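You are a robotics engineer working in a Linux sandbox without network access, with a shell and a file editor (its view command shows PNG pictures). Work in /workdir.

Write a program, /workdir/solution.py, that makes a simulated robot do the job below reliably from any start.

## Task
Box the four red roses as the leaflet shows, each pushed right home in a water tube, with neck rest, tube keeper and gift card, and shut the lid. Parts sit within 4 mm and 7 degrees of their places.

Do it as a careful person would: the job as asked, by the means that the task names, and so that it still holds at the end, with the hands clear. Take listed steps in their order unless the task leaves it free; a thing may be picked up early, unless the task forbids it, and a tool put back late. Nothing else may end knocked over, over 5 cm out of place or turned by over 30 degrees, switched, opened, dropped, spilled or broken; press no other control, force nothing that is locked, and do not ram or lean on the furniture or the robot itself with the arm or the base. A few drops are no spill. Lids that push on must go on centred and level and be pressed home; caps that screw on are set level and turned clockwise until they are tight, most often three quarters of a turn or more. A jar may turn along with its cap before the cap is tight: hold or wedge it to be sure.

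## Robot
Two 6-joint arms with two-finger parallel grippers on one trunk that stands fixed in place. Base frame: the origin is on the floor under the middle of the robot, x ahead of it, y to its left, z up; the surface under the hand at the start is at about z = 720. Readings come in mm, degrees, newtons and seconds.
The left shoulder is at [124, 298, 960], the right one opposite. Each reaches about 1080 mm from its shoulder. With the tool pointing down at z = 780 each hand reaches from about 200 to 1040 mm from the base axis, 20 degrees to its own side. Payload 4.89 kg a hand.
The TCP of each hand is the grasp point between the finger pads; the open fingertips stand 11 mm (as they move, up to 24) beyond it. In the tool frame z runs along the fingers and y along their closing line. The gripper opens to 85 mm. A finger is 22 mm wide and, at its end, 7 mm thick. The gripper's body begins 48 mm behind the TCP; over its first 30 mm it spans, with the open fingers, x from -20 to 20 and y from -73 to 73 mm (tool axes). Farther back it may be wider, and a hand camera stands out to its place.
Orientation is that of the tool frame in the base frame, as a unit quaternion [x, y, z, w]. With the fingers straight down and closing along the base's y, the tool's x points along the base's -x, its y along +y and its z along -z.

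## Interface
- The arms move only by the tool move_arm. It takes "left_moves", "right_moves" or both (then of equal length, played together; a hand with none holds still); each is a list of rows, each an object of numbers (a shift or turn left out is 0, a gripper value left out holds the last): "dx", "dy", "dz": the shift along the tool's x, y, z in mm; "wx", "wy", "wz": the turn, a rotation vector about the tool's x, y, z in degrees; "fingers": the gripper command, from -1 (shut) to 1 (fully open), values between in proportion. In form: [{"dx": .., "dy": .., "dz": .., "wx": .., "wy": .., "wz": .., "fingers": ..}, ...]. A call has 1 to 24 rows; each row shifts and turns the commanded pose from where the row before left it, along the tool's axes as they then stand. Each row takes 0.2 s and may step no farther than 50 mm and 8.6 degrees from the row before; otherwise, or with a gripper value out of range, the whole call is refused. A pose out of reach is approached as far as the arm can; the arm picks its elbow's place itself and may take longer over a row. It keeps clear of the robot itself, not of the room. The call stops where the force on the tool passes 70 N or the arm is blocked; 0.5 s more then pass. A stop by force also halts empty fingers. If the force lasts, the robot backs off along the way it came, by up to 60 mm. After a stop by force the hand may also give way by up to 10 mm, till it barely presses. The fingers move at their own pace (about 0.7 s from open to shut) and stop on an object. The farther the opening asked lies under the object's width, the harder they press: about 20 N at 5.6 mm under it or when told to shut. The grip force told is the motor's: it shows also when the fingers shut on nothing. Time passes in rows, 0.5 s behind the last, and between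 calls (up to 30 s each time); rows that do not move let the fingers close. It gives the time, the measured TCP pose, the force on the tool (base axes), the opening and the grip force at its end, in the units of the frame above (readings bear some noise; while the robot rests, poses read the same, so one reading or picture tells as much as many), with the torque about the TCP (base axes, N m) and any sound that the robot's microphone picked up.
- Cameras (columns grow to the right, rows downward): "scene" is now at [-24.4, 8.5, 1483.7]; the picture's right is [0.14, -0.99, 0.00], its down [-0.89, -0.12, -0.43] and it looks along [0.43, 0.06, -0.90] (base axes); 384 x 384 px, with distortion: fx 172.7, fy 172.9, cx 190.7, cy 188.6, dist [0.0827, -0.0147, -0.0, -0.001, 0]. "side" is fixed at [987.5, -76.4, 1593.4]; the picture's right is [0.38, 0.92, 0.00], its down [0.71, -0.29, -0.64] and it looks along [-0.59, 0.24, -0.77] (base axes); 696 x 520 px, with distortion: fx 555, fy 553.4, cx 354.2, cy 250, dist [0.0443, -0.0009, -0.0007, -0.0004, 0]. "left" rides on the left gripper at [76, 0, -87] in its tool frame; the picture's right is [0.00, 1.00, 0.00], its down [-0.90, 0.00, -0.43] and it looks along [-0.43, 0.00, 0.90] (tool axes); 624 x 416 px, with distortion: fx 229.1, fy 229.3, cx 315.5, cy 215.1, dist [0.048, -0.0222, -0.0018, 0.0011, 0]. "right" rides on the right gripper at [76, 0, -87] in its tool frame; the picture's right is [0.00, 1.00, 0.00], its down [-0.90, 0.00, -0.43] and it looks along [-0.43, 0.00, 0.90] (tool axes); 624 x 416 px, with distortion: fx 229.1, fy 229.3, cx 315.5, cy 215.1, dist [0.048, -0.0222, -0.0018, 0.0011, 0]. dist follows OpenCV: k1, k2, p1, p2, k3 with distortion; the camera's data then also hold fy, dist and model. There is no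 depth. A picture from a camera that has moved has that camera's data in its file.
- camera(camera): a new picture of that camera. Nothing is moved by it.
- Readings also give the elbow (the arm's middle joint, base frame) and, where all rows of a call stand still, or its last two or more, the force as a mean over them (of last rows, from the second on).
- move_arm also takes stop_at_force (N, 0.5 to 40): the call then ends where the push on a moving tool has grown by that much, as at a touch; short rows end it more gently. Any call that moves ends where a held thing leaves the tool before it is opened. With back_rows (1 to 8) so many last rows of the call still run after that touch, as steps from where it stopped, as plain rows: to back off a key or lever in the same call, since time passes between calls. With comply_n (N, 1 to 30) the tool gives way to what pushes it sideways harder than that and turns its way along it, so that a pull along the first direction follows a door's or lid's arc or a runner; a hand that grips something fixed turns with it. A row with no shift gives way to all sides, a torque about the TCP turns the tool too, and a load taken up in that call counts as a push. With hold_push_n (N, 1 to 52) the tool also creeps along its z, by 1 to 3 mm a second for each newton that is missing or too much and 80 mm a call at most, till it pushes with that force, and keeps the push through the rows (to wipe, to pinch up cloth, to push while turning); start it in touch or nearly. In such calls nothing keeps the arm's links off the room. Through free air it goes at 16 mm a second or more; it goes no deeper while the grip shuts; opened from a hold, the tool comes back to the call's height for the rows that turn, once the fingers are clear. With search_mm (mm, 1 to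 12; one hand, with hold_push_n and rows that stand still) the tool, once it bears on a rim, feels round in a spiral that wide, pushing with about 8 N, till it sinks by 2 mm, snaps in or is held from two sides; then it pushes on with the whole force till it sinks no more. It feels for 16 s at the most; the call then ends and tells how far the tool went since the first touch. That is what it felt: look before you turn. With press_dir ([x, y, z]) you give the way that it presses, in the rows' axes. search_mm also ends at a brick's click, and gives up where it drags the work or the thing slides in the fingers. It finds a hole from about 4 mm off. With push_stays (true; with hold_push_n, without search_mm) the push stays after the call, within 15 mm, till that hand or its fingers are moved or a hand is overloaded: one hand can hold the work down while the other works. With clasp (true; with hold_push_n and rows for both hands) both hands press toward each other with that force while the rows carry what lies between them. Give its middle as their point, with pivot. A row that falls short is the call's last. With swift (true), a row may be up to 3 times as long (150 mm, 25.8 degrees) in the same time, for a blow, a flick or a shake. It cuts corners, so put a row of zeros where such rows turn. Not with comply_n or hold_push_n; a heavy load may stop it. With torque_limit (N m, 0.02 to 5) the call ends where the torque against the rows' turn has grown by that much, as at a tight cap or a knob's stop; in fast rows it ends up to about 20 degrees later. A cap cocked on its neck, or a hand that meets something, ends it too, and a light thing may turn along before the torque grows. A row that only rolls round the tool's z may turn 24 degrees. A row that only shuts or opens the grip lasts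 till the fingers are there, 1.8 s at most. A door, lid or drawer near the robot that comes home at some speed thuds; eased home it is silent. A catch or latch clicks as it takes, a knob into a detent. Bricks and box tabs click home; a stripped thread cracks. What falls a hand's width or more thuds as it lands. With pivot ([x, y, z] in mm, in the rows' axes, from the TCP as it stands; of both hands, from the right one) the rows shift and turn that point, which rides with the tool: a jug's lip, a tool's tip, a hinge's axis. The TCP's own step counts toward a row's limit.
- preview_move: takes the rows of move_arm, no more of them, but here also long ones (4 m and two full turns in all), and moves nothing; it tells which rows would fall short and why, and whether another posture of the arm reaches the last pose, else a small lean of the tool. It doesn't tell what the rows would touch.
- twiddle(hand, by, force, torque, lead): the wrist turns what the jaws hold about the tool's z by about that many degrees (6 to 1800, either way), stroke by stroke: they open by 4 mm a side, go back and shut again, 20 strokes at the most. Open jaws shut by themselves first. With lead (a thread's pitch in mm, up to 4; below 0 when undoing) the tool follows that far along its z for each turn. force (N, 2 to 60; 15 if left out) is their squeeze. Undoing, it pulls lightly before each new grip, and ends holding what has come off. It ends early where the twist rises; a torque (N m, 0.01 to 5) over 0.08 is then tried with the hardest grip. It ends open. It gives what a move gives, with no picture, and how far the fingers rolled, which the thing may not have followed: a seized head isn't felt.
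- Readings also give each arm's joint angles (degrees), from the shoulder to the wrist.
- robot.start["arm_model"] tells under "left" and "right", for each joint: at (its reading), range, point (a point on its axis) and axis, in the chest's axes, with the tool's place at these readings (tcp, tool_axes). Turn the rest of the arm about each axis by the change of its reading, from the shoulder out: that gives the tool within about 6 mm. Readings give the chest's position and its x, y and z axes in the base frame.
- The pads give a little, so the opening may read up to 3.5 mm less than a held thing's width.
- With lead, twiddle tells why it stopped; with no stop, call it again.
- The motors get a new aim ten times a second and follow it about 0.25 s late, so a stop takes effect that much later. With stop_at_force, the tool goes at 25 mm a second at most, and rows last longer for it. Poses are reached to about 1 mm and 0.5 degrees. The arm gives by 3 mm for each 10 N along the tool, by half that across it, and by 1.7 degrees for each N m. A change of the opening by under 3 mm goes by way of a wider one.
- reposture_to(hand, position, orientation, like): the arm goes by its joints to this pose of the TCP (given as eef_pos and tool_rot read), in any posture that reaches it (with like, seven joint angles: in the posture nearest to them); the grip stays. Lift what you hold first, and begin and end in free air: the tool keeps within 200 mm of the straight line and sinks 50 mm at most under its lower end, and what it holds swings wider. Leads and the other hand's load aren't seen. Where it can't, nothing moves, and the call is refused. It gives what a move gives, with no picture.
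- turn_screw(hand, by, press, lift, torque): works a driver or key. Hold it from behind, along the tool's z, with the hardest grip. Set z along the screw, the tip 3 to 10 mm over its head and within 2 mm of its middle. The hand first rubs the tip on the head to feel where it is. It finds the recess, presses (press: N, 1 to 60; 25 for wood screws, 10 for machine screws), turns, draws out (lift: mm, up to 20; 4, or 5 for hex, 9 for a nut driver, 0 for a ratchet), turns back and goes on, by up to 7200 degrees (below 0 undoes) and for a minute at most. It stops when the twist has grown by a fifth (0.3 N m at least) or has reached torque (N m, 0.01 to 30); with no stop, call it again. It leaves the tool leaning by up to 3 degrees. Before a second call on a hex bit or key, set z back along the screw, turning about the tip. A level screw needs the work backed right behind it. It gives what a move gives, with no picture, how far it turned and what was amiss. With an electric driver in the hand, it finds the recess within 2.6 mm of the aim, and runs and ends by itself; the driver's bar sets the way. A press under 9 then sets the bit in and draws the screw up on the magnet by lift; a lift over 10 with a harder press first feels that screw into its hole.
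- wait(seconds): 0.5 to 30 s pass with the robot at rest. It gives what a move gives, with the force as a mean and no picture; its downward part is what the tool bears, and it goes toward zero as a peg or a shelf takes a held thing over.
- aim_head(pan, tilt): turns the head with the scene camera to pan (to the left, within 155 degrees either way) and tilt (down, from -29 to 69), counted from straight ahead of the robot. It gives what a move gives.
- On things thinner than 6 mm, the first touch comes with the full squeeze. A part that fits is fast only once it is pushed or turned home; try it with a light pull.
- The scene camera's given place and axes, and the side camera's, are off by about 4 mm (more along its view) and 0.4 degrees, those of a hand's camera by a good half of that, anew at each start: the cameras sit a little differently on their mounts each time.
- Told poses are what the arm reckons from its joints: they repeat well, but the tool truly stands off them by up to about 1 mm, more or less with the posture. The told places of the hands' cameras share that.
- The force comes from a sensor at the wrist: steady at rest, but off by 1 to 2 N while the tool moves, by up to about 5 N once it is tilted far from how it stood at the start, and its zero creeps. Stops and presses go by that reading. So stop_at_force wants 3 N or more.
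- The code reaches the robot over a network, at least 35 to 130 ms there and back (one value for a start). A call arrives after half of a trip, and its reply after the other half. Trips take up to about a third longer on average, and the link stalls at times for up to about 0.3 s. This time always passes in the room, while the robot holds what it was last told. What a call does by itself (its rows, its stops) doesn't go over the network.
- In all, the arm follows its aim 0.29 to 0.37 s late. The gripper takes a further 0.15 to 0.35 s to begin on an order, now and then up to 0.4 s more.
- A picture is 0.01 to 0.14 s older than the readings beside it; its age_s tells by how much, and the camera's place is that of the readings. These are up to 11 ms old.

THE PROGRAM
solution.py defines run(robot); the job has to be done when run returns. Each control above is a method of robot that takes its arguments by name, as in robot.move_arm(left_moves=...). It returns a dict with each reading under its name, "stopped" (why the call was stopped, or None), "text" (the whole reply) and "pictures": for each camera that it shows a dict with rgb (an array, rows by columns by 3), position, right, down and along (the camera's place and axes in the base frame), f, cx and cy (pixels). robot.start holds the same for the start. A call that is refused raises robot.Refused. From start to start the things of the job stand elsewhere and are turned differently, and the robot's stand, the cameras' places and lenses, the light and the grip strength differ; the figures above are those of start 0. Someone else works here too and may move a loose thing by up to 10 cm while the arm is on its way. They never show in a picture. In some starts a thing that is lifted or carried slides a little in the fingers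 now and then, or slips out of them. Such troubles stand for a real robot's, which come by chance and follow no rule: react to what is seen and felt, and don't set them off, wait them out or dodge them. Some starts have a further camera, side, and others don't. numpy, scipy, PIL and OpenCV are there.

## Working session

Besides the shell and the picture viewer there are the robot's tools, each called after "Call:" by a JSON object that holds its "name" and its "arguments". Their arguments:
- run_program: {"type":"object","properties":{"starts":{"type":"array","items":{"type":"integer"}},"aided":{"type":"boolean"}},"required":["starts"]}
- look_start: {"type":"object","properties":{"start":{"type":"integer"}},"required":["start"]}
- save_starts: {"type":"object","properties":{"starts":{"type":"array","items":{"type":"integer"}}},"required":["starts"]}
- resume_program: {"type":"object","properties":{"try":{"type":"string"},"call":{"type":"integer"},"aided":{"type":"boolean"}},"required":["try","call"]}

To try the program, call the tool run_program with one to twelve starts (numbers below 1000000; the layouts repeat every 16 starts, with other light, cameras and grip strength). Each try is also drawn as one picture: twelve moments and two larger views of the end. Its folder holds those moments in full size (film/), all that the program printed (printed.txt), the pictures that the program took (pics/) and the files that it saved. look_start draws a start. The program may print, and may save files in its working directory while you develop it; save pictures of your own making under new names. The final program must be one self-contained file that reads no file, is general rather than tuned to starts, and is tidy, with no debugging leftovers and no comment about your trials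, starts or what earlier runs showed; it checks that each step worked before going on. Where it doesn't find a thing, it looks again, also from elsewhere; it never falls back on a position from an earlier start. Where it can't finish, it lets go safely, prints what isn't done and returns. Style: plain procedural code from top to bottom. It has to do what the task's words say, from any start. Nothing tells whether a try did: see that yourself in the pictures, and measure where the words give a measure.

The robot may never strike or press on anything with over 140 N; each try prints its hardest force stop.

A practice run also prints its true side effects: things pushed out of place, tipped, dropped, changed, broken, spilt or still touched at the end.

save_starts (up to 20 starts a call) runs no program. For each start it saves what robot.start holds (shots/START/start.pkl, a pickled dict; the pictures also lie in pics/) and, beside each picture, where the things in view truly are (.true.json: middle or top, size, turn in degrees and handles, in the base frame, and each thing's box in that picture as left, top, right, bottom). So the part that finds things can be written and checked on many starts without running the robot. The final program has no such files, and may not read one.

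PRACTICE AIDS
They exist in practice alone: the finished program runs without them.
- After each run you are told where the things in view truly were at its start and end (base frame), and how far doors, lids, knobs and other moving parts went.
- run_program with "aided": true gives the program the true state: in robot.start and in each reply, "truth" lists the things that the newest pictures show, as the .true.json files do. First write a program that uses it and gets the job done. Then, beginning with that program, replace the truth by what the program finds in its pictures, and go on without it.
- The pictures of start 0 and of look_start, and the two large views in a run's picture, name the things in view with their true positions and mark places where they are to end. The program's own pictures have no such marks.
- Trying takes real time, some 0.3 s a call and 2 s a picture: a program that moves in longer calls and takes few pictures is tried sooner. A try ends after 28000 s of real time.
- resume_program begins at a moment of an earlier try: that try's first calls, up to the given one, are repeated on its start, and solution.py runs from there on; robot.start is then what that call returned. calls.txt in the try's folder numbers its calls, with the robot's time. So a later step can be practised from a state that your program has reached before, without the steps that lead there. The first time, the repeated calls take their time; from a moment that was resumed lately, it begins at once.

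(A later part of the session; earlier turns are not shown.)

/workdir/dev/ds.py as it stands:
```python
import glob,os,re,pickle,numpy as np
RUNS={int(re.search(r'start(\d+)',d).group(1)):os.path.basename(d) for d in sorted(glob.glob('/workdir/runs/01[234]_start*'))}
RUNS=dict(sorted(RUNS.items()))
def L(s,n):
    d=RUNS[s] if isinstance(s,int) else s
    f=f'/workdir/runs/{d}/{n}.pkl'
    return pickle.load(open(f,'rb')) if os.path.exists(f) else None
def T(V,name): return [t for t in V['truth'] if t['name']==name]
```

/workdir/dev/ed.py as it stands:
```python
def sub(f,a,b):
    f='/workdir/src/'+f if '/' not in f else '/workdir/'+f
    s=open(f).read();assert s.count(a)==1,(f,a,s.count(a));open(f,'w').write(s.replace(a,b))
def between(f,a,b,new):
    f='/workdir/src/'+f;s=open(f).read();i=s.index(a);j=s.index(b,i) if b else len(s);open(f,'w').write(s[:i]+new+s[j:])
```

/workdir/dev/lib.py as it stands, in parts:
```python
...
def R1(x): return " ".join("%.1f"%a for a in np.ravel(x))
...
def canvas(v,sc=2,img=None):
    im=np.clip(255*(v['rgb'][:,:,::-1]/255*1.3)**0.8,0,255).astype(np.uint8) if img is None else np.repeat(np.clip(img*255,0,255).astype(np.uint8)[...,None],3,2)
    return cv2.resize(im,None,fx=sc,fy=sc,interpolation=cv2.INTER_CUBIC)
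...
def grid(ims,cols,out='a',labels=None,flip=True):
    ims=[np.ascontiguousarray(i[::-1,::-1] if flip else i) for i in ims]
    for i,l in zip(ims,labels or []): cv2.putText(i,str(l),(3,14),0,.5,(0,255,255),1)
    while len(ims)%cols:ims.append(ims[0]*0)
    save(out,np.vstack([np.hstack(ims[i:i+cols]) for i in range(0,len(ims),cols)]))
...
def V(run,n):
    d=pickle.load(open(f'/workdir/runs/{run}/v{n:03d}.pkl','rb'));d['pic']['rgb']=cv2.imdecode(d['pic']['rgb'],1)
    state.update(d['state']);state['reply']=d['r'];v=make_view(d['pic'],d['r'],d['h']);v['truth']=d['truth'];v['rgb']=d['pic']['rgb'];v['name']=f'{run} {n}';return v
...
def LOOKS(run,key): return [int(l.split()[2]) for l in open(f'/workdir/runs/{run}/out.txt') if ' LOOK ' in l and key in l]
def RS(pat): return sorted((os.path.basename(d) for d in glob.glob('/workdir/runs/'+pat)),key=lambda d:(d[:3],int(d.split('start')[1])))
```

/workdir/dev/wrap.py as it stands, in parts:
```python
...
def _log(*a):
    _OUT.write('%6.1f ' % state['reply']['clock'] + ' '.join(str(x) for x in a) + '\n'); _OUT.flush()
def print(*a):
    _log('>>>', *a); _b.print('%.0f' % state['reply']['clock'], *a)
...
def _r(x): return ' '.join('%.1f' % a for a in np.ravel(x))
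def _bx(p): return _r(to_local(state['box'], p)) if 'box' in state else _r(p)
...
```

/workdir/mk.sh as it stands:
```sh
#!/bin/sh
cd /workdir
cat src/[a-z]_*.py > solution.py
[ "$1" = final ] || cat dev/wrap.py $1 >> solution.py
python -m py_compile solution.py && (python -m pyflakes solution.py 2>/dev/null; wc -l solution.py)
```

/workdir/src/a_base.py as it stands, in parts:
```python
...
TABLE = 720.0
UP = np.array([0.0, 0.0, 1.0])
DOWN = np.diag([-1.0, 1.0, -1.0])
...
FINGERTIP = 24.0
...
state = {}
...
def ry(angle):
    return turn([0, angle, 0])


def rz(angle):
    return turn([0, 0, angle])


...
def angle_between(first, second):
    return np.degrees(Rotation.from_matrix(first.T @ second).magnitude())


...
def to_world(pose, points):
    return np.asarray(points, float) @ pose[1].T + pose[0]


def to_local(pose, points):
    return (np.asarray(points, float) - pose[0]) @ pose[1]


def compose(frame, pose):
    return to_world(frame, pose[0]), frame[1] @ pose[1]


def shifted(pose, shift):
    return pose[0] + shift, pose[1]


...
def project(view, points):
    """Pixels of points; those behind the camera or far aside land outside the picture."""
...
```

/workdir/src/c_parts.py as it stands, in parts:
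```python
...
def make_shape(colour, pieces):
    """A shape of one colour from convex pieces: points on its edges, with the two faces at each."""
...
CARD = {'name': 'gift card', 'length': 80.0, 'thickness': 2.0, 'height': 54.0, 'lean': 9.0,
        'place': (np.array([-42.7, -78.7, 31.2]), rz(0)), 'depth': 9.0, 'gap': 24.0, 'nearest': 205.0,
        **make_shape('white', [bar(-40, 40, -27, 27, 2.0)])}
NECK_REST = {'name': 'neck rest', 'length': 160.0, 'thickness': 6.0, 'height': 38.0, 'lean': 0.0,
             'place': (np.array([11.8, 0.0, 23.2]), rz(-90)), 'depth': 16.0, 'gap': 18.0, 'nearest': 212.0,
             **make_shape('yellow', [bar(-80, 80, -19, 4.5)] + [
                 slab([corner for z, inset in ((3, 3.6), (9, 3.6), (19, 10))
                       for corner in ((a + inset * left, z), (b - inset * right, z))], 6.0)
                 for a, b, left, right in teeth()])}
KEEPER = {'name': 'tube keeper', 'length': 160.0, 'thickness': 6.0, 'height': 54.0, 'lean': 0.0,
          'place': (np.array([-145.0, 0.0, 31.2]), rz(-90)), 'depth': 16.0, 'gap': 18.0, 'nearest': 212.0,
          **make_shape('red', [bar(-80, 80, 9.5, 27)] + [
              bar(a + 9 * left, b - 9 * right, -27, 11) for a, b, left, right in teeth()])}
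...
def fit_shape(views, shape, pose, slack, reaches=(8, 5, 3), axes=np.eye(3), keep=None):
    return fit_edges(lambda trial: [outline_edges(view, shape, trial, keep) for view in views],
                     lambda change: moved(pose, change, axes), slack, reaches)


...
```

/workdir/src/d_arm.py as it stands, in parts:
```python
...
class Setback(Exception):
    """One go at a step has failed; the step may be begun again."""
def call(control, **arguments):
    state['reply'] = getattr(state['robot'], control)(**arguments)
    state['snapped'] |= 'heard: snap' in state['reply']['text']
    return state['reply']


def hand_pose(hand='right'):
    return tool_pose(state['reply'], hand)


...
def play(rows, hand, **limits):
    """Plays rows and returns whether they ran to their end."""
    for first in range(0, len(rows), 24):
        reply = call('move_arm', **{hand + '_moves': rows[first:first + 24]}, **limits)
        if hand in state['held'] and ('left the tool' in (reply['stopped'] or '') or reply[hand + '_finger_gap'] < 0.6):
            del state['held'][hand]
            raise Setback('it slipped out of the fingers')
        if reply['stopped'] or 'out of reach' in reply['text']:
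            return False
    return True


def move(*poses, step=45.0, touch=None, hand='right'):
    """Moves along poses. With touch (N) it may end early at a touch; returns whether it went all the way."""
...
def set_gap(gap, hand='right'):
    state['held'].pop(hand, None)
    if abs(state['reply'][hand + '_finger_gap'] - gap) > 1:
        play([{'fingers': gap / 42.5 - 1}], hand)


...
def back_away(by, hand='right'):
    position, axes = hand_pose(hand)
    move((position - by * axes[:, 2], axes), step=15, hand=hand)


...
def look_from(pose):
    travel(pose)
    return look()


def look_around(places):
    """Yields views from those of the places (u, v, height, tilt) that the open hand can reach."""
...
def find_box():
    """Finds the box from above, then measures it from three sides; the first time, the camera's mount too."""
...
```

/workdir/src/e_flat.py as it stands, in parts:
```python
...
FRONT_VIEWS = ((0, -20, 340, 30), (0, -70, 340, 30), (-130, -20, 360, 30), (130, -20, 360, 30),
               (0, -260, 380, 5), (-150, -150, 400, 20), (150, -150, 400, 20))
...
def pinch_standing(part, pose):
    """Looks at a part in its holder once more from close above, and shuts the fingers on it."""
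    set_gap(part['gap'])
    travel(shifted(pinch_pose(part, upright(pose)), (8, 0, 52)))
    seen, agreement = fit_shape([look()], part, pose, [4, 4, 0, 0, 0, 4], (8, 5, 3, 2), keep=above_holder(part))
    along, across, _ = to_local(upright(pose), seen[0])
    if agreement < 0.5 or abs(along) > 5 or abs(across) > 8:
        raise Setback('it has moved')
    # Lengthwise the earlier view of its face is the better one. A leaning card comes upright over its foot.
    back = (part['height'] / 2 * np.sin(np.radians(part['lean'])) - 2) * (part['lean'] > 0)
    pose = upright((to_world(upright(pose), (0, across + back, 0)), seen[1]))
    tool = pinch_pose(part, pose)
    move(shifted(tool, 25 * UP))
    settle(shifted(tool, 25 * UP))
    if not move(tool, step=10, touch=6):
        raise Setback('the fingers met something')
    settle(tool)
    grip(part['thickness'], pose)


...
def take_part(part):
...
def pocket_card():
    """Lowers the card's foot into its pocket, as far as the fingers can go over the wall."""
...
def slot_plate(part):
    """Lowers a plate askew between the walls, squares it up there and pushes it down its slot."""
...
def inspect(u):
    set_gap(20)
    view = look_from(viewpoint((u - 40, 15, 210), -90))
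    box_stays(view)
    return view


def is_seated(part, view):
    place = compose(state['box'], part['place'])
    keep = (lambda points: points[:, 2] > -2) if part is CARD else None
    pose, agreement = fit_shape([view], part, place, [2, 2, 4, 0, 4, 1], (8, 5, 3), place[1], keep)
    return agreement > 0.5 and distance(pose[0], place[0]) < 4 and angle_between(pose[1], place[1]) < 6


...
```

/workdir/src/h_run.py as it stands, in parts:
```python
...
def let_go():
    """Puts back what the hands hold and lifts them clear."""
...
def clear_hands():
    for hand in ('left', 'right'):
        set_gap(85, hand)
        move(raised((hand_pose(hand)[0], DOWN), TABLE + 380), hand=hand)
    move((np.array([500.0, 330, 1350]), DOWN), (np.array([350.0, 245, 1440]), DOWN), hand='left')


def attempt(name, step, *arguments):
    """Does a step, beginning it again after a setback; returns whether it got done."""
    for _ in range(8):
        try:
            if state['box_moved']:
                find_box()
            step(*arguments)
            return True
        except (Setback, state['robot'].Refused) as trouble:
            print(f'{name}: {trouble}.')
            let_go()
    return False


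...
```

```bash
cd /workdir/dev && python - <<'E'
from ed import *
sub('e_flat.py',"if agreement < 0.5 or abs(along) > 5","if agreement < 0.3 or abs(along) > 5")
between('e_flat.py','def is_seated',None,'''def seat(part):
    """Whether a part sits in its place in the box. One that stands there too high is pressed down."""
    place = compose(state['box'], part['place'])
    top = part['height'] / 2
    for _ in range(3):
        view = inspect(part['place'][0][0])
        pose, agreement = max((fit_shape([view], part, shifted(place, rise * UP), [2, 2, 6, 0, 4, 1], (10, 6, 3), place[1],
                                         lambda points: points[:, 2] > top - part['shown']) for rise in (0, 12, 24)),
                              key=lambda result: result[1])
        *aside, rise = to_local(place, pose[0])
        if agreement < 0.5 or np.abs(aside).max() > 4:
            return False
        if rise < 2.5 and angle_between(pose[1], place[1]) < 4:
            return True
        tool = to_world(place, (0, 4 * (part is CARD), top + FINGERTIP)), state['box'][1] @ rz(90) @ DOWN
        set_gap(2)
        move(shifted(tool, 50 * UP))
        move(shifted(tool, -3 * UP), step=5, touch=12)
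        back_away(60)
    return False


def box_part(part):
    if state['again'] and seat(part):
        return
    take_part(part)
    if part is CARD:
        pocket_card()
    else:
        slot_plate(part)
    set_gap(part['thickness'] + 10)
    back_away(70)
    if not seat(part):
        raise Setback('it does not sit in its place')
''')
sub('c_parts.py',"'depth': 9.0, 'gap': 24.0, 'nearest': 205.0,","'depth': 9.0, 'gap': 24.0, 'nearest': 205.0, 'shown': 29.0,")
sub('c_parts.py',"""rz(-90)), 'depth': 16.0, 'gap': 18.0, 'nearest': 212.0,
             **make_shape('yellow'""","""rz(-90)), 'depth': 16.0, 'gap': 18.0, 'nearest': 212.0, 'shown': 16.0,
             **make_shape('yellow'""")
sub('c_parts.py',"""rz(-90)), 'depth': 16.0, 'gap': 18.0, 'nearest': 212.0,
          **make_shape('red'""","""rz(-90)), 'depth': 16.0, 'gap': 18.0, 'nearest': 212.0, 'shown': 16.0,
          **make_shape('red'""")
sub('h_run.py',"""    for _ in range(8):
        try:
""","""    for go in range(8):
        try:
            state['again'] = go > 0
""")
sub('d_arm.py',"""            del state['held'][hand]
            raise""","""            set_gap(16, hand)
            raise""")
E
cat > /workdir/dev/drop1.py <<'E'

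# ---- drop survey
import random as _rnd
_play = play; _D = {'n': None}
def play(rows, hand, **kw):
    if hand in state['held'] and _D['n'] is not None and 'carry' in [f.name for f in _tb.extract_stack()]:
        if _D['n'] < len(rows):
            rows[_D['n']]['fingers'] = (state['held'][hand]['width'] + 4) / 42.5 - 1; _log('DROP at row', _D['n'], 'from', _r(hand_pose(hand)[0])); _D['n'] = None
            call('move_arm', **{hand + '_moves': rows[:24]}); set_gap(16, hand); raise Setback('it slipped out of the fingers')
        _D['n'] -= len(rows)
    return _play(rows, hand, **kw)
def _survey(part):
    _D['n'] = _rnd.randrange(2, 11)
    try: box_part(part)
    except Setback as e: _log('setback', e)
    let_go()
    v = next(look_around(FRONT_VIEWS)); t = [x for x in _LOG[-1][5] if x['name'] == part['name']]
    _log('LIES', part['name'], t, _bx(t[0]['centre']) if t else '')
    if t:
        c = np.array(t[0]['centre'])
        for dy in (-60, 60):
            axes = ry(15) @ DOWN; look_from((np.r_[max(c[0] + 110, 340), c[1] + dy, TABLE + 160], axes))
def run(robot):
    state.update(robot=robot, reply=robot.start, mount={}, white={}, held={}, tips=[], calibrated=False, box_moved=False, snapped=False, again=False)
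    _rnd.seed(int(robot.start['pictures']['scene']['rgb'].sum()))
    clear_hands(); find_box()
    for part in (CARD, NECK_REST, KEEPER): _survey(part)
    _pk.dump(_LOG, open('log.pkl', 'wb'))
E
cd /workdir && ./mk.sh dev/drop1.py
```

```text
1320 solution.py
```

Call:
{"name": "run_program", "arguments": {"starts": [0,1,2,3,4,5,7,9,12,13], "aided": true}}

```text
start 0: the program ran to its end; ended at 201 s after 154 calls; force stops 0; side effects: none; picture: runs/021_start0/film.png
truly, at the start (base frame, mm): long rose box middle [368.0, 111.0, 752.0], turned -91.0 degrees; neck rest middle [187.0, 182.0, 745.0], turned -99.0 degrees; tube keeper middle [222.0, 177.0, 753.0], turned -99.0 degrees; gift card middle [182.0, 23.0, 753.0], turned -81.0 degrees; water tube middle [264.0, 358.0, 766.0], turned -83.0 degrees; water tube middle [310.0, 363.0, 766.0], turned -83.0 degrees; water tube middle [356.0, 368.0, 766.0], turned -83.0 degrees; water tube middle [401.0, 373.0, 766.0], turned -83.0 degrees; long red rose middle [332.0, -114.0, 733.0], turned 0.0 degrees; short red rose middle [297.0, -157.0, 734.0], turned 0.0 degrees; long red rose middle [332.0, -200.0, 733.0], turned 0.0 degrees; short red rose middle [297.0, -243.0, 734.0], turned 0.0 degrees; rose box leaflet middle [638.0, 80.0, 853.0], turned -95.0 degrees; rose box lid middle [486.0, 109.0, 863.0], turned to 112.0 degrees (shut 0.0, open 112.0); tube rack middle [333.0, 366.0, 738.0], turned -83.0 degrees
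truly, at the end (base frame, mm): long rose box middle [368.0, 111.0, 752.0], turned -91.0 degrees; neck rest middle [274.0, 125.0, 747.0], turned -91.0 degrees; tube keeper middle [304.0, 218.0, 803.0], turned -116.0 degrees; gift card middle [205.0, 23.0, 753.0], turned -81.0 degrees; water tube middle [264.0, 358.0, 766.0], turned -83.0 degrees; water tube middle [310.0, 363.0, 766.0], turned -83.0 degrees; water tube middle [356.0, 368.0, 766.0], turned -83.0 degrees; water tube middle [401.0, 373.0, 766.0], turned -83.0 degrees; long red rose middle [332.0, -114.0, 733.0], turned 0.0 degrees; short red rose middle [297.0, -157.0, 734.0], turned 0.0 degrees; long red rose middle [332.0, -200.0, 733.0], turned 0.0 degrees; short red rose middle [297.0, -243.0, 734.0], turned 0.0 degrees; rose box lid middle [486.0, 109.0, 863.0], turned to 112.0 degrees (shut 0.0, open 112.0); tube rack middle [333.0, 366.0, 738.0], turned -83.0 degrees; slotted block middle [230.0, 178.0, 729.0], turned -98.0 degrees; rose box leaflet middle [638.0, 80.0, 853.0], turned -95.0 degrees
truly, parts that move: rose box lid turns from 0 (shut) to 112 (open) degrees: 112 at the start, 112 to 112 on the way, 112 at the end

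start 1: the program ran to its end; ended at 184 s after 149 calls; force stops 0; side effects: none; picture: runs/021_start1/film.png
truly, at the start (base frame, mm): long rose box middle [374.0, -19.0, 752.0], turned -91.0 degrees; neck rest middle [205.0, 29.0, 745.0], turned -78.0 degrees; tube keeper middle [240.0, 37.0, 753.0], turned -78.0 degrees; gift card middle [225.0, -107.0, 753.0], turned -112.0 degrees; water tube middle [257.0, 213.0, 766.0], turned -85.0 degrees; water tube middle [303.0, 217.0, 766.0], turned -85.0 degrees; water tube middle [349.0, 221.0, 766.0], turned -85.0 degrees; water tube middle [395.0, 225.0, 766.0], turned -85.0 degrees; long red rose middle [332.0, -264.0, 733.0], turned 0.0 degrees; short red rose middle [297.0, -307.0, 734.0], turned 0.0 degrees; long red rose middle [332.0, -350.0, 733.0], turned 0.0 degrees; short red rose middle [297.0, -393.0, 734.0], turned 0.0 degrees; rose box lid middle [491.0, -21.0, 863.0], turned to 112.0 degrees (shut 0.0, open 112.0); rose box leaflet middle [627.0, -139.0, 853.0], turned -88.0 degrees; tube rack middle [326.0, 219.0, 738.0], turned -85.0 degrees; satin reel middle [818.0, 115.0, 733.0], turned -180.0 degrees
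truly, at the end (base frame, mm): long rose box middle [374.0, -19.0, 752.0], turned -91.0 degrees; neck rest middle [276.0, -6.0, 738.0], turned -89.0 degrees; tube keeper middle [338.0, 55.0, 754.0], turned -83.0 degrees; gift card middle [284.0, -9.0, 760.0], turned 179.0 degrees; water tube middle [257.0, 213.0, 766.0], turned -85.0 degrees; water tube middle [303.0, 217.0, 766.0], turned -85.0 degrees; water tube middle [349.0, 221.0, 766.0], turned -85.0 degrees; water tube middle [395.0, 225.0, 766.0], turned -85.0 degrees; long red rose middle [332.0, -264.0, 733.0], turned 0.0 degrees; short red rose middle [297.0, -307.0, 734.0], turned 0.0 degrees; long red rose middle [332.0, -350.0, 733.0], turned 0.0 degrees; short red rose middle [297.0, -393.0, 734.0], turned 0.0 degrees; rose box lid middle [491.0, -21.0, 863.0], turned to 112.0 degrees (shut 0.0, open 112.0); tube rack middle [326.0, 219.0, 738.0], turned -85.0 degrees; slotted block middle [227.0, 34.0, 729.0], turned -78.0 degrees; rose box leaflet middle [627.0, -139.0, 853.0], turned -88.0 degrees
truly, parts that move: rose box lid turns from 0 (shut) to 112 (open) degrees: 112 at the start, 112 to 112 on the way, 112 at the end

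start 2: the program ran to its end; ended at 145 s after 109 calls; force stops 0; side effects: none; picture: runs/021_start2/film.png
truly, at the start (base frame, mm): long rose box middle [528.0, 11.0, 752.0], turned -88.0 degrees; neck rest middle [324.0, 166.0, 745.0], turned -101.0 degrees; tube keeper middle [359.0, 159.0, 753.0], turned -101.0 degrees; gift card middle [318.0, -49.0, 753.0], turned -96.0 degrees; water tube middle [443.0, 270.0, 766.0], turned -98.0 degrees; water tube middle [488.0, 264.0, 766.0], turned -98.0 degrees; water tube middle [534.0, 257.0, 766.0], turned -98.0 degrees; water tube middle [580.0, 251.0, 766.0], turned -98.0 degrees; long red rose middle [482.0, -214.0, 733.0], turned 0.0 degrees; short red rose middle [447.0, -257.0, 734.0], turned 0.0 degrees; long red rose middle [482.0, -300.0, 733.0], turned 0.0 degrees; short red rose middle [446.0, -343.0, 734.0], turned 0.0 degrees; tube rack middle [511.0, 260.0, 738.0], turned -98.0 degrees; rose box lid middle [646.0, 15.0, 863.0], turned to 112.0 degrees (shut 0.0, open 112.0); rose box leaflet middle [793.0, -121.0, 853.0], turned -92.0 degrees; slotted block middle [341.0, 163.0, 729.0], turned -101.0 degrees
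truly, at the end (base frame, mm): long rose box middle [528.0, 11.0, 752.0], turned -88.0 degrees; neck rest middle [409.0, 96.0, 739.0], turned -110.0 degrees; tube keeper middle [362.0, 159.0, 753.0], turned -101.0 degrees; gift card middle [318.0, -49.0, 753.0], turned -96.0 degrees; water tube middle [443.0, 270.0, 766.0], turned -98.0 degrees; water tube middle [488.0, 264.0, 766.0], turned -98.0 degrees; water tube middle [534.0, 257.0, 766.0], turned -98.0 degrees; water tube middle [580.0, 251.0, 766.0], turned -98.0 degrees; long red rose middle [482.0, -214.0, 733.0], turned 0.0 degrees; short red rose middle [447.0, -257.0, 734.0], turned 0.0 degrees; long red rose middle [482.0, -300.0, 733.0], turned 0.0 degrees; short red rose middle [446.0, -343.0, 734.0], turned 0.0 degrees; tube rack middle [511.0, 260.0, 738.0], turned -98.0 degrees; slotted block middle [342.0, 163.0, 729.0], turned -101.0 degrees; rose box lid middle [646.0, 15.0, 863.0], turned to 112.0 degrees (shut 0.0, open 112.0); card holder middle [320.0, -50.0, 728.0], turned -96.0 degrees
truly, parts that move: rose box lid turns from 0 (shut) to 112 (open) degrees: 112 at the start, 112 to 112 on the way, 112 at the end

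start 3: the program ran to its end; ended at 148 s after 106 calls; force stops 0; side effects: none; picture: runs/021_start3/film.png
truly, at the start (base frame, mm): long rose box middle [394.0, 71.0, 752.0], turned -89.0 degrees; neck rest middle [220.0, 155.0, 745.0], turned -81.0 degrees; tube keeper middle [256.0, 161.0, 753.0], turned -81.0 degrees; gift card middle [258.0, -34.0, 753.0], turned -102.0 degrees; water tube middle [349.0, 307.0, 766.0], turned -85.0 degrees; water tube middle [395.0, 312.0, 766.0], turned -85.0 degrees; water tube middle [441.0, 316.0, 766.0], turned -85.0 degrees; water tube middle [486.0, 320.0, 766.0], turned -85.0 degrees; long red rose middle [382.0, -164.0, 733.0], turned 0.0 degrees; short red rose middle [347.0, -207.0, 734.0], turned 0.0 degrees; long red rose middle [382.0, -250.0, 733.0], turned 0.0 degrees; short red rose middle [347.0, -293.0, 734.0], turned 0.0 degrees; rose box lid middle [512.0, 72.0, 863.0], turned to 112.0 degrees (shut 0.0, open 112.0); rose box leaflet middle [715.0, 11.0, 853.0], turned -89.0 degrees; satin reel middle [880.0, 305.0, 733.0], turned 180.0 degrees; satin reel middle [868.0, 215.0, 733.0], turned 180.0 degrees
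truly, at the end (base frame, mm): long rose box middle [394.0, 71.0, 752.0], turned -89.0 degrees; neck rest middle [256.0, 132.0, 757.0], turned -82.0 degrees; tube keeper middle [258.0, 161.0, 753.0], turned -82.0 degrees; gift card middle [291.0, 100.0, 740.0], turned -89.0 degrees; water tube middle [349.0, 307.0, 766.0], turned -85.0 degrees; water tube middle [395.0, 312.0, 766.0], turned -85.0 degrees; water tube middle [441.0, 316.0, 766.0], turned -85.0 degrees; water tube middle [486.0, 320.0, 766.0], turned -85.0 degrees; long red rose middle [382.0, -164.0, 733.0], turned 0.0 degrees; short red rose middle [347.0, -207.0, 734.0], turned 0.0 degrees; long red rose middle [382.0, -250.0, 733.0], turned 0.0 degrees; short red rose middle [347.0, -293.0, 734.0], turned 0.0 degrees; tube rack middle [418.0, 314.0, 738.0], turned -85.0 degrees; rose box lid middle [512.0, 72.0, 863.0], turned to 112.0 degrees (shut 0.0, open 112.0); slotted block middle [241.0, 159.0, 729.0], turned -82.0 degrees; card holder middle [262.0, -35.0, 728.0], turned -102.0 degrees
truly, parts that move: rose box lid turns from 0 (shut) to 112 (open) degrees: 112 at the start, 112 to 112 on the way, 112 at the end

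start 4: the program ran to its end; ended at 136 s after 109 calls; force stops 0; side effects: none; picture: runs/021_start4/film.png
truly, at the start (base frame, mm): long rose box middle [516.0, -84.0, 752.0], turned -93.0 degrees; neck rest middle [337.0, 3.0, 745.0], turned -94.0 degrees; tube keeper middle [373.0, 0.0, 753.0], turned -94.0 degrees; gift card middle [326.0, -205.0, 753.0], turned -85.0 degrees; water tube middle [287.0, 156.0, 766.0], turned -85.0 degrees; water tube middle [333.0, 160.0, 766.0], turned -85.0 degrees; water tube middle [379.0, 165.0, 766.0], turned -85.0 degrees; water tube middle [425.0, 169.0, 766.0], turned -85.0 degrees; long red rose middle [432.0, -314.0, 733.0], turned 0.0 degrees; short red rose middle [397.0, -357.0, 734.0], turned 0.0 degrees; long red rose middle [432.0, -400.0, 733.0], turned 0.0 degrees; short red rose middle [397.0, -443.0, 734.0], turned 0.0 degrees; rose box lid middle [634.0, -90.0, 863.0], turned to 112.0 degrees (shut 0.0, open 112.0); rose box leaflet middle [732.0, -185.0, 853.0], turned -90.0 degrees; satin reel middle [918.0, 65.0, 733.0], turned -180.0 degrees; satin reel middle [918.0, -25.0, 733.0], turned -180.0 degrees
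truly, at the end (base frame, mm): long rose box middle [516.0, -84.0, 752.0], turned -93.0 degrees; neck rest middle [337.0, 3.0, 745.0], turned -94.0 degrees; tube keeper middle [466.0, 4.0, 779.0], turned -151.0 degrees; gift card middle [368.0, -202.0, 730.0], turned -86.0 degrees; water tube middle [287.0, 156.0, 766.0], turned -85.0 degrees; water tube middle [333.0, 160.0, 766.0], turned -85.0 degrees; water tube middle [379.0, 165.0, 766.0], turned -85.0 degrees; water tube middle [425.0, 169.0, 766.0], turned -85.0 degrees; long red rose middle [432.0, -314.0, 733.0], turned 0.0 degrees; short red rose middle [397.0, -357.0, 734.0], turned 0.0 degrees; long red rose middle [432.0, -400.0, 733.0], turned 0.0 degrees; short red rose middle [397.0, -443.0, 734.0], turned 0.0 degrees; rose box lid middle [634.0, -90.0, 863.0], turned to 112.0 degrees (shut 0.0, open 112.0); slotted block middle [355.0, 1.0, 729.0], turned -94.0 degrees; tube rack middle [356.0, 163.0, 738.0], turned -85.0 degrees; rose box leaflet middle [732.0, -185.0, 853.0], turned -90.0 degrees
truly, parts that move: rose box lid turns from 0 (shut) to 112 (open) degrees: 112 at the start, 112 to 112 on the way, 112 at the end

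start 5: the program ran to its end; ended at 145 s after 110 calls; force stops 0; side effects: none; picture: runs/021_start5/film.png
truly, at the start (base frame, mm): long rose box middle [401.0, 111.0, 752.0], turned -90.0 degrees; neck rest middle [235.0, 224.0, 745.0], turned -87.0 degrees; tube keeper middle [271.0, 225.0, 753.0], turned -87.0 degrees; gift card middle [241.0, -31.0, 753.0], turned -97.0 degrees; water tube middle [328.0, 352.0, 766.0], turned -88.0 degrees; water tube middle [374.0, 354.0, 766.0], turned -88.0 degrees; water tube middle [420.0, 355.0, 766.0], turned -88.0 degrees; water tube middle [466.0, 357.0, 766.0], turned -88.0 degrees; long red rose middle [382.0, -114.0, 733.0], turned 0.0 degrees; short red rose middle [347.0, -157.0, 734.0], turned 0.0 degrees; long red rose middle [382.0, -200.0, 733.0], turned 0.0 degrees; short red rose middle [347.0, -243.0, 734.0], turned 0.0 degrees; rose box leaflet middle [616.0, 180.0, 853.0], turned -91.0 degrees; rose box lid middle [518.0, 112.0, 863.0], turned to 112.0 degrees (shut 0.0, open 112.0); tube rack middle [397.0, 355.0, 738.0], turned -88.0 degrees; satin reel middle [880.0, 355.0, 733.0], turned 180.0 degrees
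truly, at the end (base frame, mm): long rose box middle [401.0, 111.0, 752.0], turned -90.0 degrees; neck rest middle [235.0, 224.0, 745.0], turned -87.0 degrees; tube keeper middle [302.0, 239.0, 745.0], turned -89.0 degrees; gift card middle [310.0, 97.0, 747.0], turned -91.0 degrees; water tube middle [328.0, 352.0, 766.0], turned -88.0 degrees; water tube middle [374.0, 354.0, 766.0], turned -88.0 degrees; water tube middle [420.0, 355.0, 766.0], turned -88.0 degrees; water tube middle [466.0, 357.0, 766.0], turned -88.0 degrees; long red rose middle [382.0, -114.0, 733.0], turned 0.0 degrees; short red rose middle [347.0, -157.0, 734.0], turned 0.0 degrees; long red rose middle [382.0, -200.0, 733.0], turned 0.0 degrees; short red rose middle [347.0, -243.0, 734.0], turned 0.0 degrees; tube rack middle [397.0, 355.0, 738.0], turned -88.0 degrees; rose box lid middle [518.0, 112.0, 863.0], turned to 112.0 degrees (shut 0.0, open 112.0); slotted block middle [253.0, 224.0, 729.0], turned -87.0 degrees; rose box leaflet middle [616.0, 180.0, 853.0], turned -91.0 degrees
truly, parts that move: rose box lid turns from 0 (shut) to 112 (open) degrees: 112 at the start, 112 to 112 on the way, 112 at the end

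start 7: the program ran to its end; ended at 154 s after 117 calls; force stops 0; side effects: none; picture: runs/021_start7/film.png
truly, at the start (base frame, mm): long rose box middle [461.0, 58.0, 752.0], turned -90.0 degrees; neck rest middle [273.0, 115.0, 745.0], turned -95.0 degrees; tube keeper middle [308.0, 112.0, 753.0], turned -95.0 degrees; gift card middle [303.0, -31.0, 753.0], turned -105.0 degrees; water tube middle [361.0, 304.0, 766.0], turned -85.0 degrees; water tube middle [407.0, 307.0, 766.0], turned -85.0 degrees; water tube middle [453.0, 311.0, 766.0], turned -85.0 degrees; water tube middle [499.0, 314.0, 766.0], turned -85.0 degrees; long red rose middle [382.0, -164.0, 733.0], turned 0.0 degrees; short red rose middle [347.0, -207.0, 734.0], turned 0.0 degrees; long red rose middle [382.0, -250.0, 733.0], turned 0.0 degrees; short red rose middle [347.0, -293.0, 734.0], turned 0.0 degrees; satin reel middle [880.0, 305.0, 733.0], turned 180.0 degrees; rose box lid middle [578.0, 59.0, 863.0], turned to 112.0 degrees (shut 0.0, open 112.0); satin reel middle [868.0, 215.0, 733.0], turned 180.0 degrees; rose box leaflet middle [706.0, 70.0, 853.0], turned -86.0 degrees
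truly, at the end (base frame, mm): long rose box middle [461.0, 58.0, 752.0], turned -90.0 degrees; neck rest middle [451.0, 28.0, 727.0], turned -133.0 degrees; tube keeper middle [399.0, 208.0, 787.0], turned -129.0 degrees; gift card middle [334.0, -39.0, 732.0], turned -105.0 degrees; water tube middle [361.0, 304.0, 766.0], turned -85.0 degrees; water tube middle [407.0, 307.0, 766.0], turned -85.0 degrees; water tube middle [453.0, 311.0, 766.0], turned -85.0 degrees; water tube middle [499.0, 314.0, 766.0], turned -85.0 degrees; long red rose middle [382.0, -164.0, 733.0], turned 0.0 degrees; short red rose middle [347.0, -207.0, 734.0], turned 0.0 degrees; long red rose middle [382.0, -250.0, 733.0], turned 0.0 degrees; short red rose middle [347.0, -293.0, 734.0], turned 0.0 degrees; tube rack middle [430.0, 309.0, 738.0], turned -85.0 degrees; rose box lid middle [578.0, 59.0, 863.0], turned to 112.0 degrees (shut 0.0, open 112.0); rose box leaflet middle [706.0, 70.0, 853.0], turned -86.0 degrees; slotted block middle [290.0, 114.0, 729.0], turned -95.0 degrees
truly, parts that move: rose box lid turns from 0 (shut) to 112 (open) degrees: 112 at the start, 112 to 112 on the way, 112 at the end

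start 9: the program ran to its end; ended at 149 s after 116 calls; force stops 0; side effects: none; picture: runs/021_start9/film.png
truly, at the start (base frame, mm): long rose box middle [446.0, 21.0, 752.0], turned -94.0 degrees; neck rest middle [252.0, 192.0, 745.0], turned -91.0 degrees; tube keeper middle [288.0, 192.0, 753.0], turned -91.0 degrees; gift card middle [246.0, -77.0, 753.0], turned -108.0 degrees; water tube middle [351.0, 257.0, 766.0], turned -85.0 degrees; water tube middle [397.0, 261.0, 766.0], turned -85.0 degrees; water tube middle [443.0, 265.0, 766.0], turned -85.0 degrees; water tube middle [528.0, 250.0, 758.0], turned -158.0 degrees; long red rose middle [382.0, -214.0, 733.0], turned 0.0 degrees; short red rose middle [347.0, -257.0, 734.0], turned 0.0 degrees; long red rose middle [382.0, -300.0, 733.0], turned 0.0 degrees; short red rose middle [346.0, -343.0, 734.0], turned 0.0 degrees; rose box lid middle [563.0, 12.0, 863.0], turned to 112.0 degrees (shut 0.0, open 112.0); tube rack middle [420.0, 263.0, 738.0], turned -85.0 degrees; rose box leaflet middle [697.0, -58.0, 853.0], turned -87.0 degrees; slotted block middle [270.0, 192.0, 729.0], turned -91.0 degrees
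truly, at the end (base frame, mm): long rose box middle [446.0, 21.0, 752.0], turned -94.0 degrees; neck rest middle [262.0, 193.0, 757.0], turned -92.0 degrees; tube keeper middle [296.0, 193.0, 765.0], turned -91.0 degrees; gift card middle [287.0, -87.0, 730.0], turned -108.0 degrees; water tube middle [351.0, 257.0, 766.0], turned -85.0 degrees; water tube middle [397.0, 261.0, 766.0], turned -85.0 degrees; water tube middle [443.0, 265.0, 766.0], turned -85.0 degrees; water tube middle [528.0, 250.0, 758.0], turned -158.0 degrees; long red rose middle [382.0, -214.0, 733.0], turned 0.0 degrees; short red rose middle [347.0, -257.0, 734.0], turned 0.0 degrees; long red rose middle [382.0, -300.0, 733.0], turned 0.0 degrees; short red rose middle [346.0, -343.0, 734.0], turned 0.0 degrees; tube rack middle [420.0, 263.0, 738.0], turned -85.0 degrees; slotted block middle [270.0, 192.0, 729.0], turned -91.0 degrees; rose box lid middle [563.0, 12.0, 863.0], turned to 112.0 degrees (shut 0.0, open 112.0); card holder middle [248.0, -78.0, 728.0], turned -108.0 degrees
truly, parts that move: rose box lid turns from 0 (shut) to 112 (open) degrees: 112 at the start, 112 to 112 on the way, 112 at the end

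start 12: the program ran to its end; ended at 174 s after 130 calls; force stops 0; side effects: none; picture: runs/021_start12/film.png
truly, at the start (base frame, mm): long rose box middle [405.0, 67.0, 752.0], turned -94.0 degrees; neck rest middle [208.0, 168.0, 745.0], turned -94.0 degrees; tube keeper middle [243.0, 165.0, 753.0], turned -94.0 degrees; gift card middle [243.0, -12.0, 753.0], turned -122.0 degrees; water tube middle [299.0, 307.0, 766.0], turned -89.0 degrees; water tube middle [345.0, 308.0, 766.0], turned -89.0 degrees; water tube middle [391.0, 309.0, 766.0], turned -89.0 degrees; water tube middle [437.0, 309.0, 766.0], turned -89.0 degrees; long red rose middle [382.0, -164.0, 733.0], turned 0.0 degrees; short red rose middle [347.0, -207.0, 734.0], turned 0.0 degrees; long red rose middle [382.0, -250.0, 733.0], turned 0.0 degrees; short red rose middle [347.0, -293.0, 734.0], turned 0.0 degrees; rose box lid middle [522.0, 59.0, 863.0], turned to 112.0 degrees (shut 0.0, open 112.0); rose box leaflet middle [705.0, 74.0, 853.0], turned -95.0 degrees; tube rack middle [368.0, 308.0, 738.0], turned -89.0 degrees; satin reel middle [868.0, 125.0, 733.0], turned 180.0 degrees
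truly, at the end (base frame, mm): long rose box middle [405.0, 67.0, 752.0], turned -94.0 degrees; neck rest middle [211.0, 167.0, 745.0], turned -94.0 degrees; tube keeper middle [248.0, 165.0, 753.0], turned -93.0 degrees; gift card middle [292.0, 50.0, 721.0], turned -93.0 degrees; water tube middle [299.0, 307.0, 766.0], turned -89.0 degrees; water tube middle [345.0, 308.0, 766.0], turned -89.0 degrees; water tube middle [391.0, 309.0, 766.0], turned -89.0 degrees; water tube middle [437.0, 309.0, 766.0], turned -89.0 degrees; long red rose middle [382.0, -164.0, 733.0], turned 0.0 degrees; short red rose middle [347.0, -207.0, 734.0], turned 0.0 degrees; long red rose middle [382.0, -250.0, 733.0], turned 0.0 degrees; short red rose middle [347.0, -293.0, 734.0], turned 0.0 degrees; tube rack middle [368.0, 308.0, 738.0], turned -89.0 degrees; slotted block middle [229.0, 166.0, 729.0], turned -94.0 degrees; rose box lid middle [522.0, 59.0, 863.0], turned to 112.0 degrees (shut 0.0, open 112.0); card holder middle [245.0, -13.0, 728.0], turned -122.0 degrees
truly, parts that move: rose box lid turns from 0 (shut) to 112 (open) degrees: 112 at the start, 112 to 112 on the way, 112 at the end

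start 13: the program ran to its end; ended at 147 s after 112 calls; force stops 0; side effects: none; picture: runs/021_start13/film.png
truly, at the start (base frame, mm): long rose box middle [421.0, -31.0, 752.0], turned -87.0 degrees; neck rest middle [251.0, 66.0, 745.0], turned -93.0 degrees; tube keeper middle [287.0, 64.0, 753.0], turned -93.0 degrees; gift card middle [246.0, -168.0, 753.0], turned -112.0 degrees; water tube middle [372.0, 229.0, 766.0], turned -95.0 degrees; water tube middle [418.0, 225.0, 766.0], turned -95.0 degrees; water tube middle [464.0, 221.0, 766.0], turned -95.0 degrees; water tube middle [510.0, 217.0, 766.0], turned -95.0 degrees; long red rose middle [332.0, -264.0, 733.0], turned 0.0 degrees; short red rose middle [297.0, -307.0, 734.0], turned 0.0 degrees; long red rose middle [332.0, -350.0, 733.0], turned 0.0 degrees; short red rose middle [297.0, -393.0, 734.0], turned 0.0 degrees; rose box lid middle [538.0, -24.0, 863.0], turned to 112.0 degrees (shut 0.0, open 112.0); tube rack middle [441.0, 223.0, 738.0], turned -95.0 degrees; rose box leaflet middle [652.0, -132.0, 853.0], turned -86.0 degrees; slotted block middle [269.0, 65.0, 729.0], turned -93.0 degrees
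truly, at the end (base frame, mm): long rose box middle [421.0, -31.0, 752.0], turned -87.0 degrees; neck rest middle [357.0, 1.0, 778.0], turned -115.0 degrees; tube keeper middle [289.0, 63.0, 753.0], turned -93.0 degrees; gift card middle [305.0, -144.0, 721.0], turned -101.0 degrees; water tube middle [372.0, 229.0, 766.0], turned -95.0 degrees; water tube middle [418.0, 225.0, 766.0], turned -95.0 degrees; water tube middle [464.0, 221.0, 766.0], turned -95.0 degrees; water tube middle [510.0, 217.0, 766.0], turned -95.0 degrees; long red rose middle [332.0, -264.0, 733.0], turned 0.0 degrees; short red rose middle [297.0, -307.0, 734.0], turned 0.0 degrees; long red rose middle [332.0, -350.0, 733.0], turned 0.0 degrees; short red rose middle [297.0, -393.0, 734.0], turned 0.0 degrees; tube rack middle [441.0, 223.0, 738.0], turned -95.0 degrees; rose box lid middle [538.0, -24.0, 863.0], turned to 112.0 degrees (shut 0.0, open 112.0); slotted block middle [269.0, 65.0, 729.0], turned -93.0 degrees; rose box leaflet middle [652.0, -132.0, 853.0], turned -86.0 degrees
truly, parts that move: rose box lid turns from 0 (shut) to 112 (open) degrees: 112 at the start, 112 to 112 on the way, 112 at the end
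```

```bash
cd /workdir/dev && cat > e22.py <<'E'
from lib import *
ims=[];lab=[]
for r in RS('021_*'):
    ns=[n for n in LOOKS(r,'') ]
    lines=open(f'../runs/{r}/out.txt').read().split('\n')
    for i,l in enumerate(lines):
        if 'LIES' in l:
            n=int(lines[i+1].split()[2]);v=V(r,n);name=l.split('LIES ')[1].split(' [')[0];t=T(v,name)[0]
            if t['tilt']<12 and t['foot_top_z'][0]<728 and t['foot_top_z'][0]>724: continue
            print(r[4:],n,name[:4],'box',R1(to_local(state['box'],t['centre'])),'yaw',t['yaw'],'tilt',t['tilt'],t['foot_top_z'])
            c=project(v,np.array(t['centre'])).astype(int);im=cv2.copyMakeBorder(canvas(v,1),150,150,150,150,0)
            ims.append(im[c[1]+70:c[1]+230,c[0]+30:c[0]+270]);lab.append(r[9:]+':'+str(n))
grid(ims,5,labels=lab)
E
python e22.py
```

```text
start0 19 neck box -12.1 -94.5 27.0 yaw -91.0 tilt 29 [719.0, 775.0]
start0 24 tube box -105.6 -66.2 83.0 yaw -116.0 tilt 14 [758.0, 849.0]
start1 8 gift box -10.6 -95.0 40.0 yaw -16.0 tilt 90 [720.0, 800.0]
start1 16 neck box -11.5 -98.0 18.0 yaw -89.0 tilt 27 [720.0, 756.0]
start1 21 tube box -73.7 -37.1 34.0 yaw -83.0 tilt 88 [724.0, 785.0]
start2 14 neck box -87.8 -117.7 19.0 yaw -110.0 tilt 0 [720.0, 758.0]
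start3 8 gift box -30.3 -105.8 20.0 yaw -88.0 tilt 46 [720.0, 759.0]
start3 13 neck box -60.7 -145.5 37.0 yaw -80.0 tilt 15 [738.0, 776.0]
start4 8 gift box 125.8 -142.0 10.0 yaw -86.0 tilt 109 [720.0, 739.0]
start4 18 tube box -85.3 -55.3 59.0 yaw -151.0 tilt 98 [753.0, 805.0]
start5 8 gift box 14.1 -91.0 27.0 yaw -91.0 tilt 11 [720.0, 773.0]
start5 18 tube box -127.9 -98.4 25.0 yaw -89.0 tilt 26 [720.0, 771.0]
start7 8 gift box 97.5 -127.1 12.0 yaw -105.0 tilt 115 [720.0, 745.0]
start7 13 neck box 30.6 -10.0 7.0 yaw -133.0 tilt 90 [724.0, 730.0]
start7 18 tube box -149.4 -61.7 67.0 yaw -129.0 tilt 90 [784.0, 790.0]
start9 8 gift box 120.0 -148.9 10.0 yaw -108.0 tilt 109 [720.0, 739.0]
start9 13 neck box -157.0 -196.9 37.0 yaw -92.0 tilt 0 [738.0, 776.0]
start9 18 tube box -159.8 -163.0 45.0 yaw -91.0 tilt 0 [738.0, 792.0]
start12 8 gift box 25.4 -111.4 1.0 yaw -93.0 tilt 90 [720.0, 722.0]
start13 8 gift box 106.4 -121.2 1.0 yaw -101.0 tilt 90 [720.0, 722.0]
start13 13 neck box -35.5 -61.1 58.0 yaw -115.0 tilt 111 [751.0, 805.0]
```

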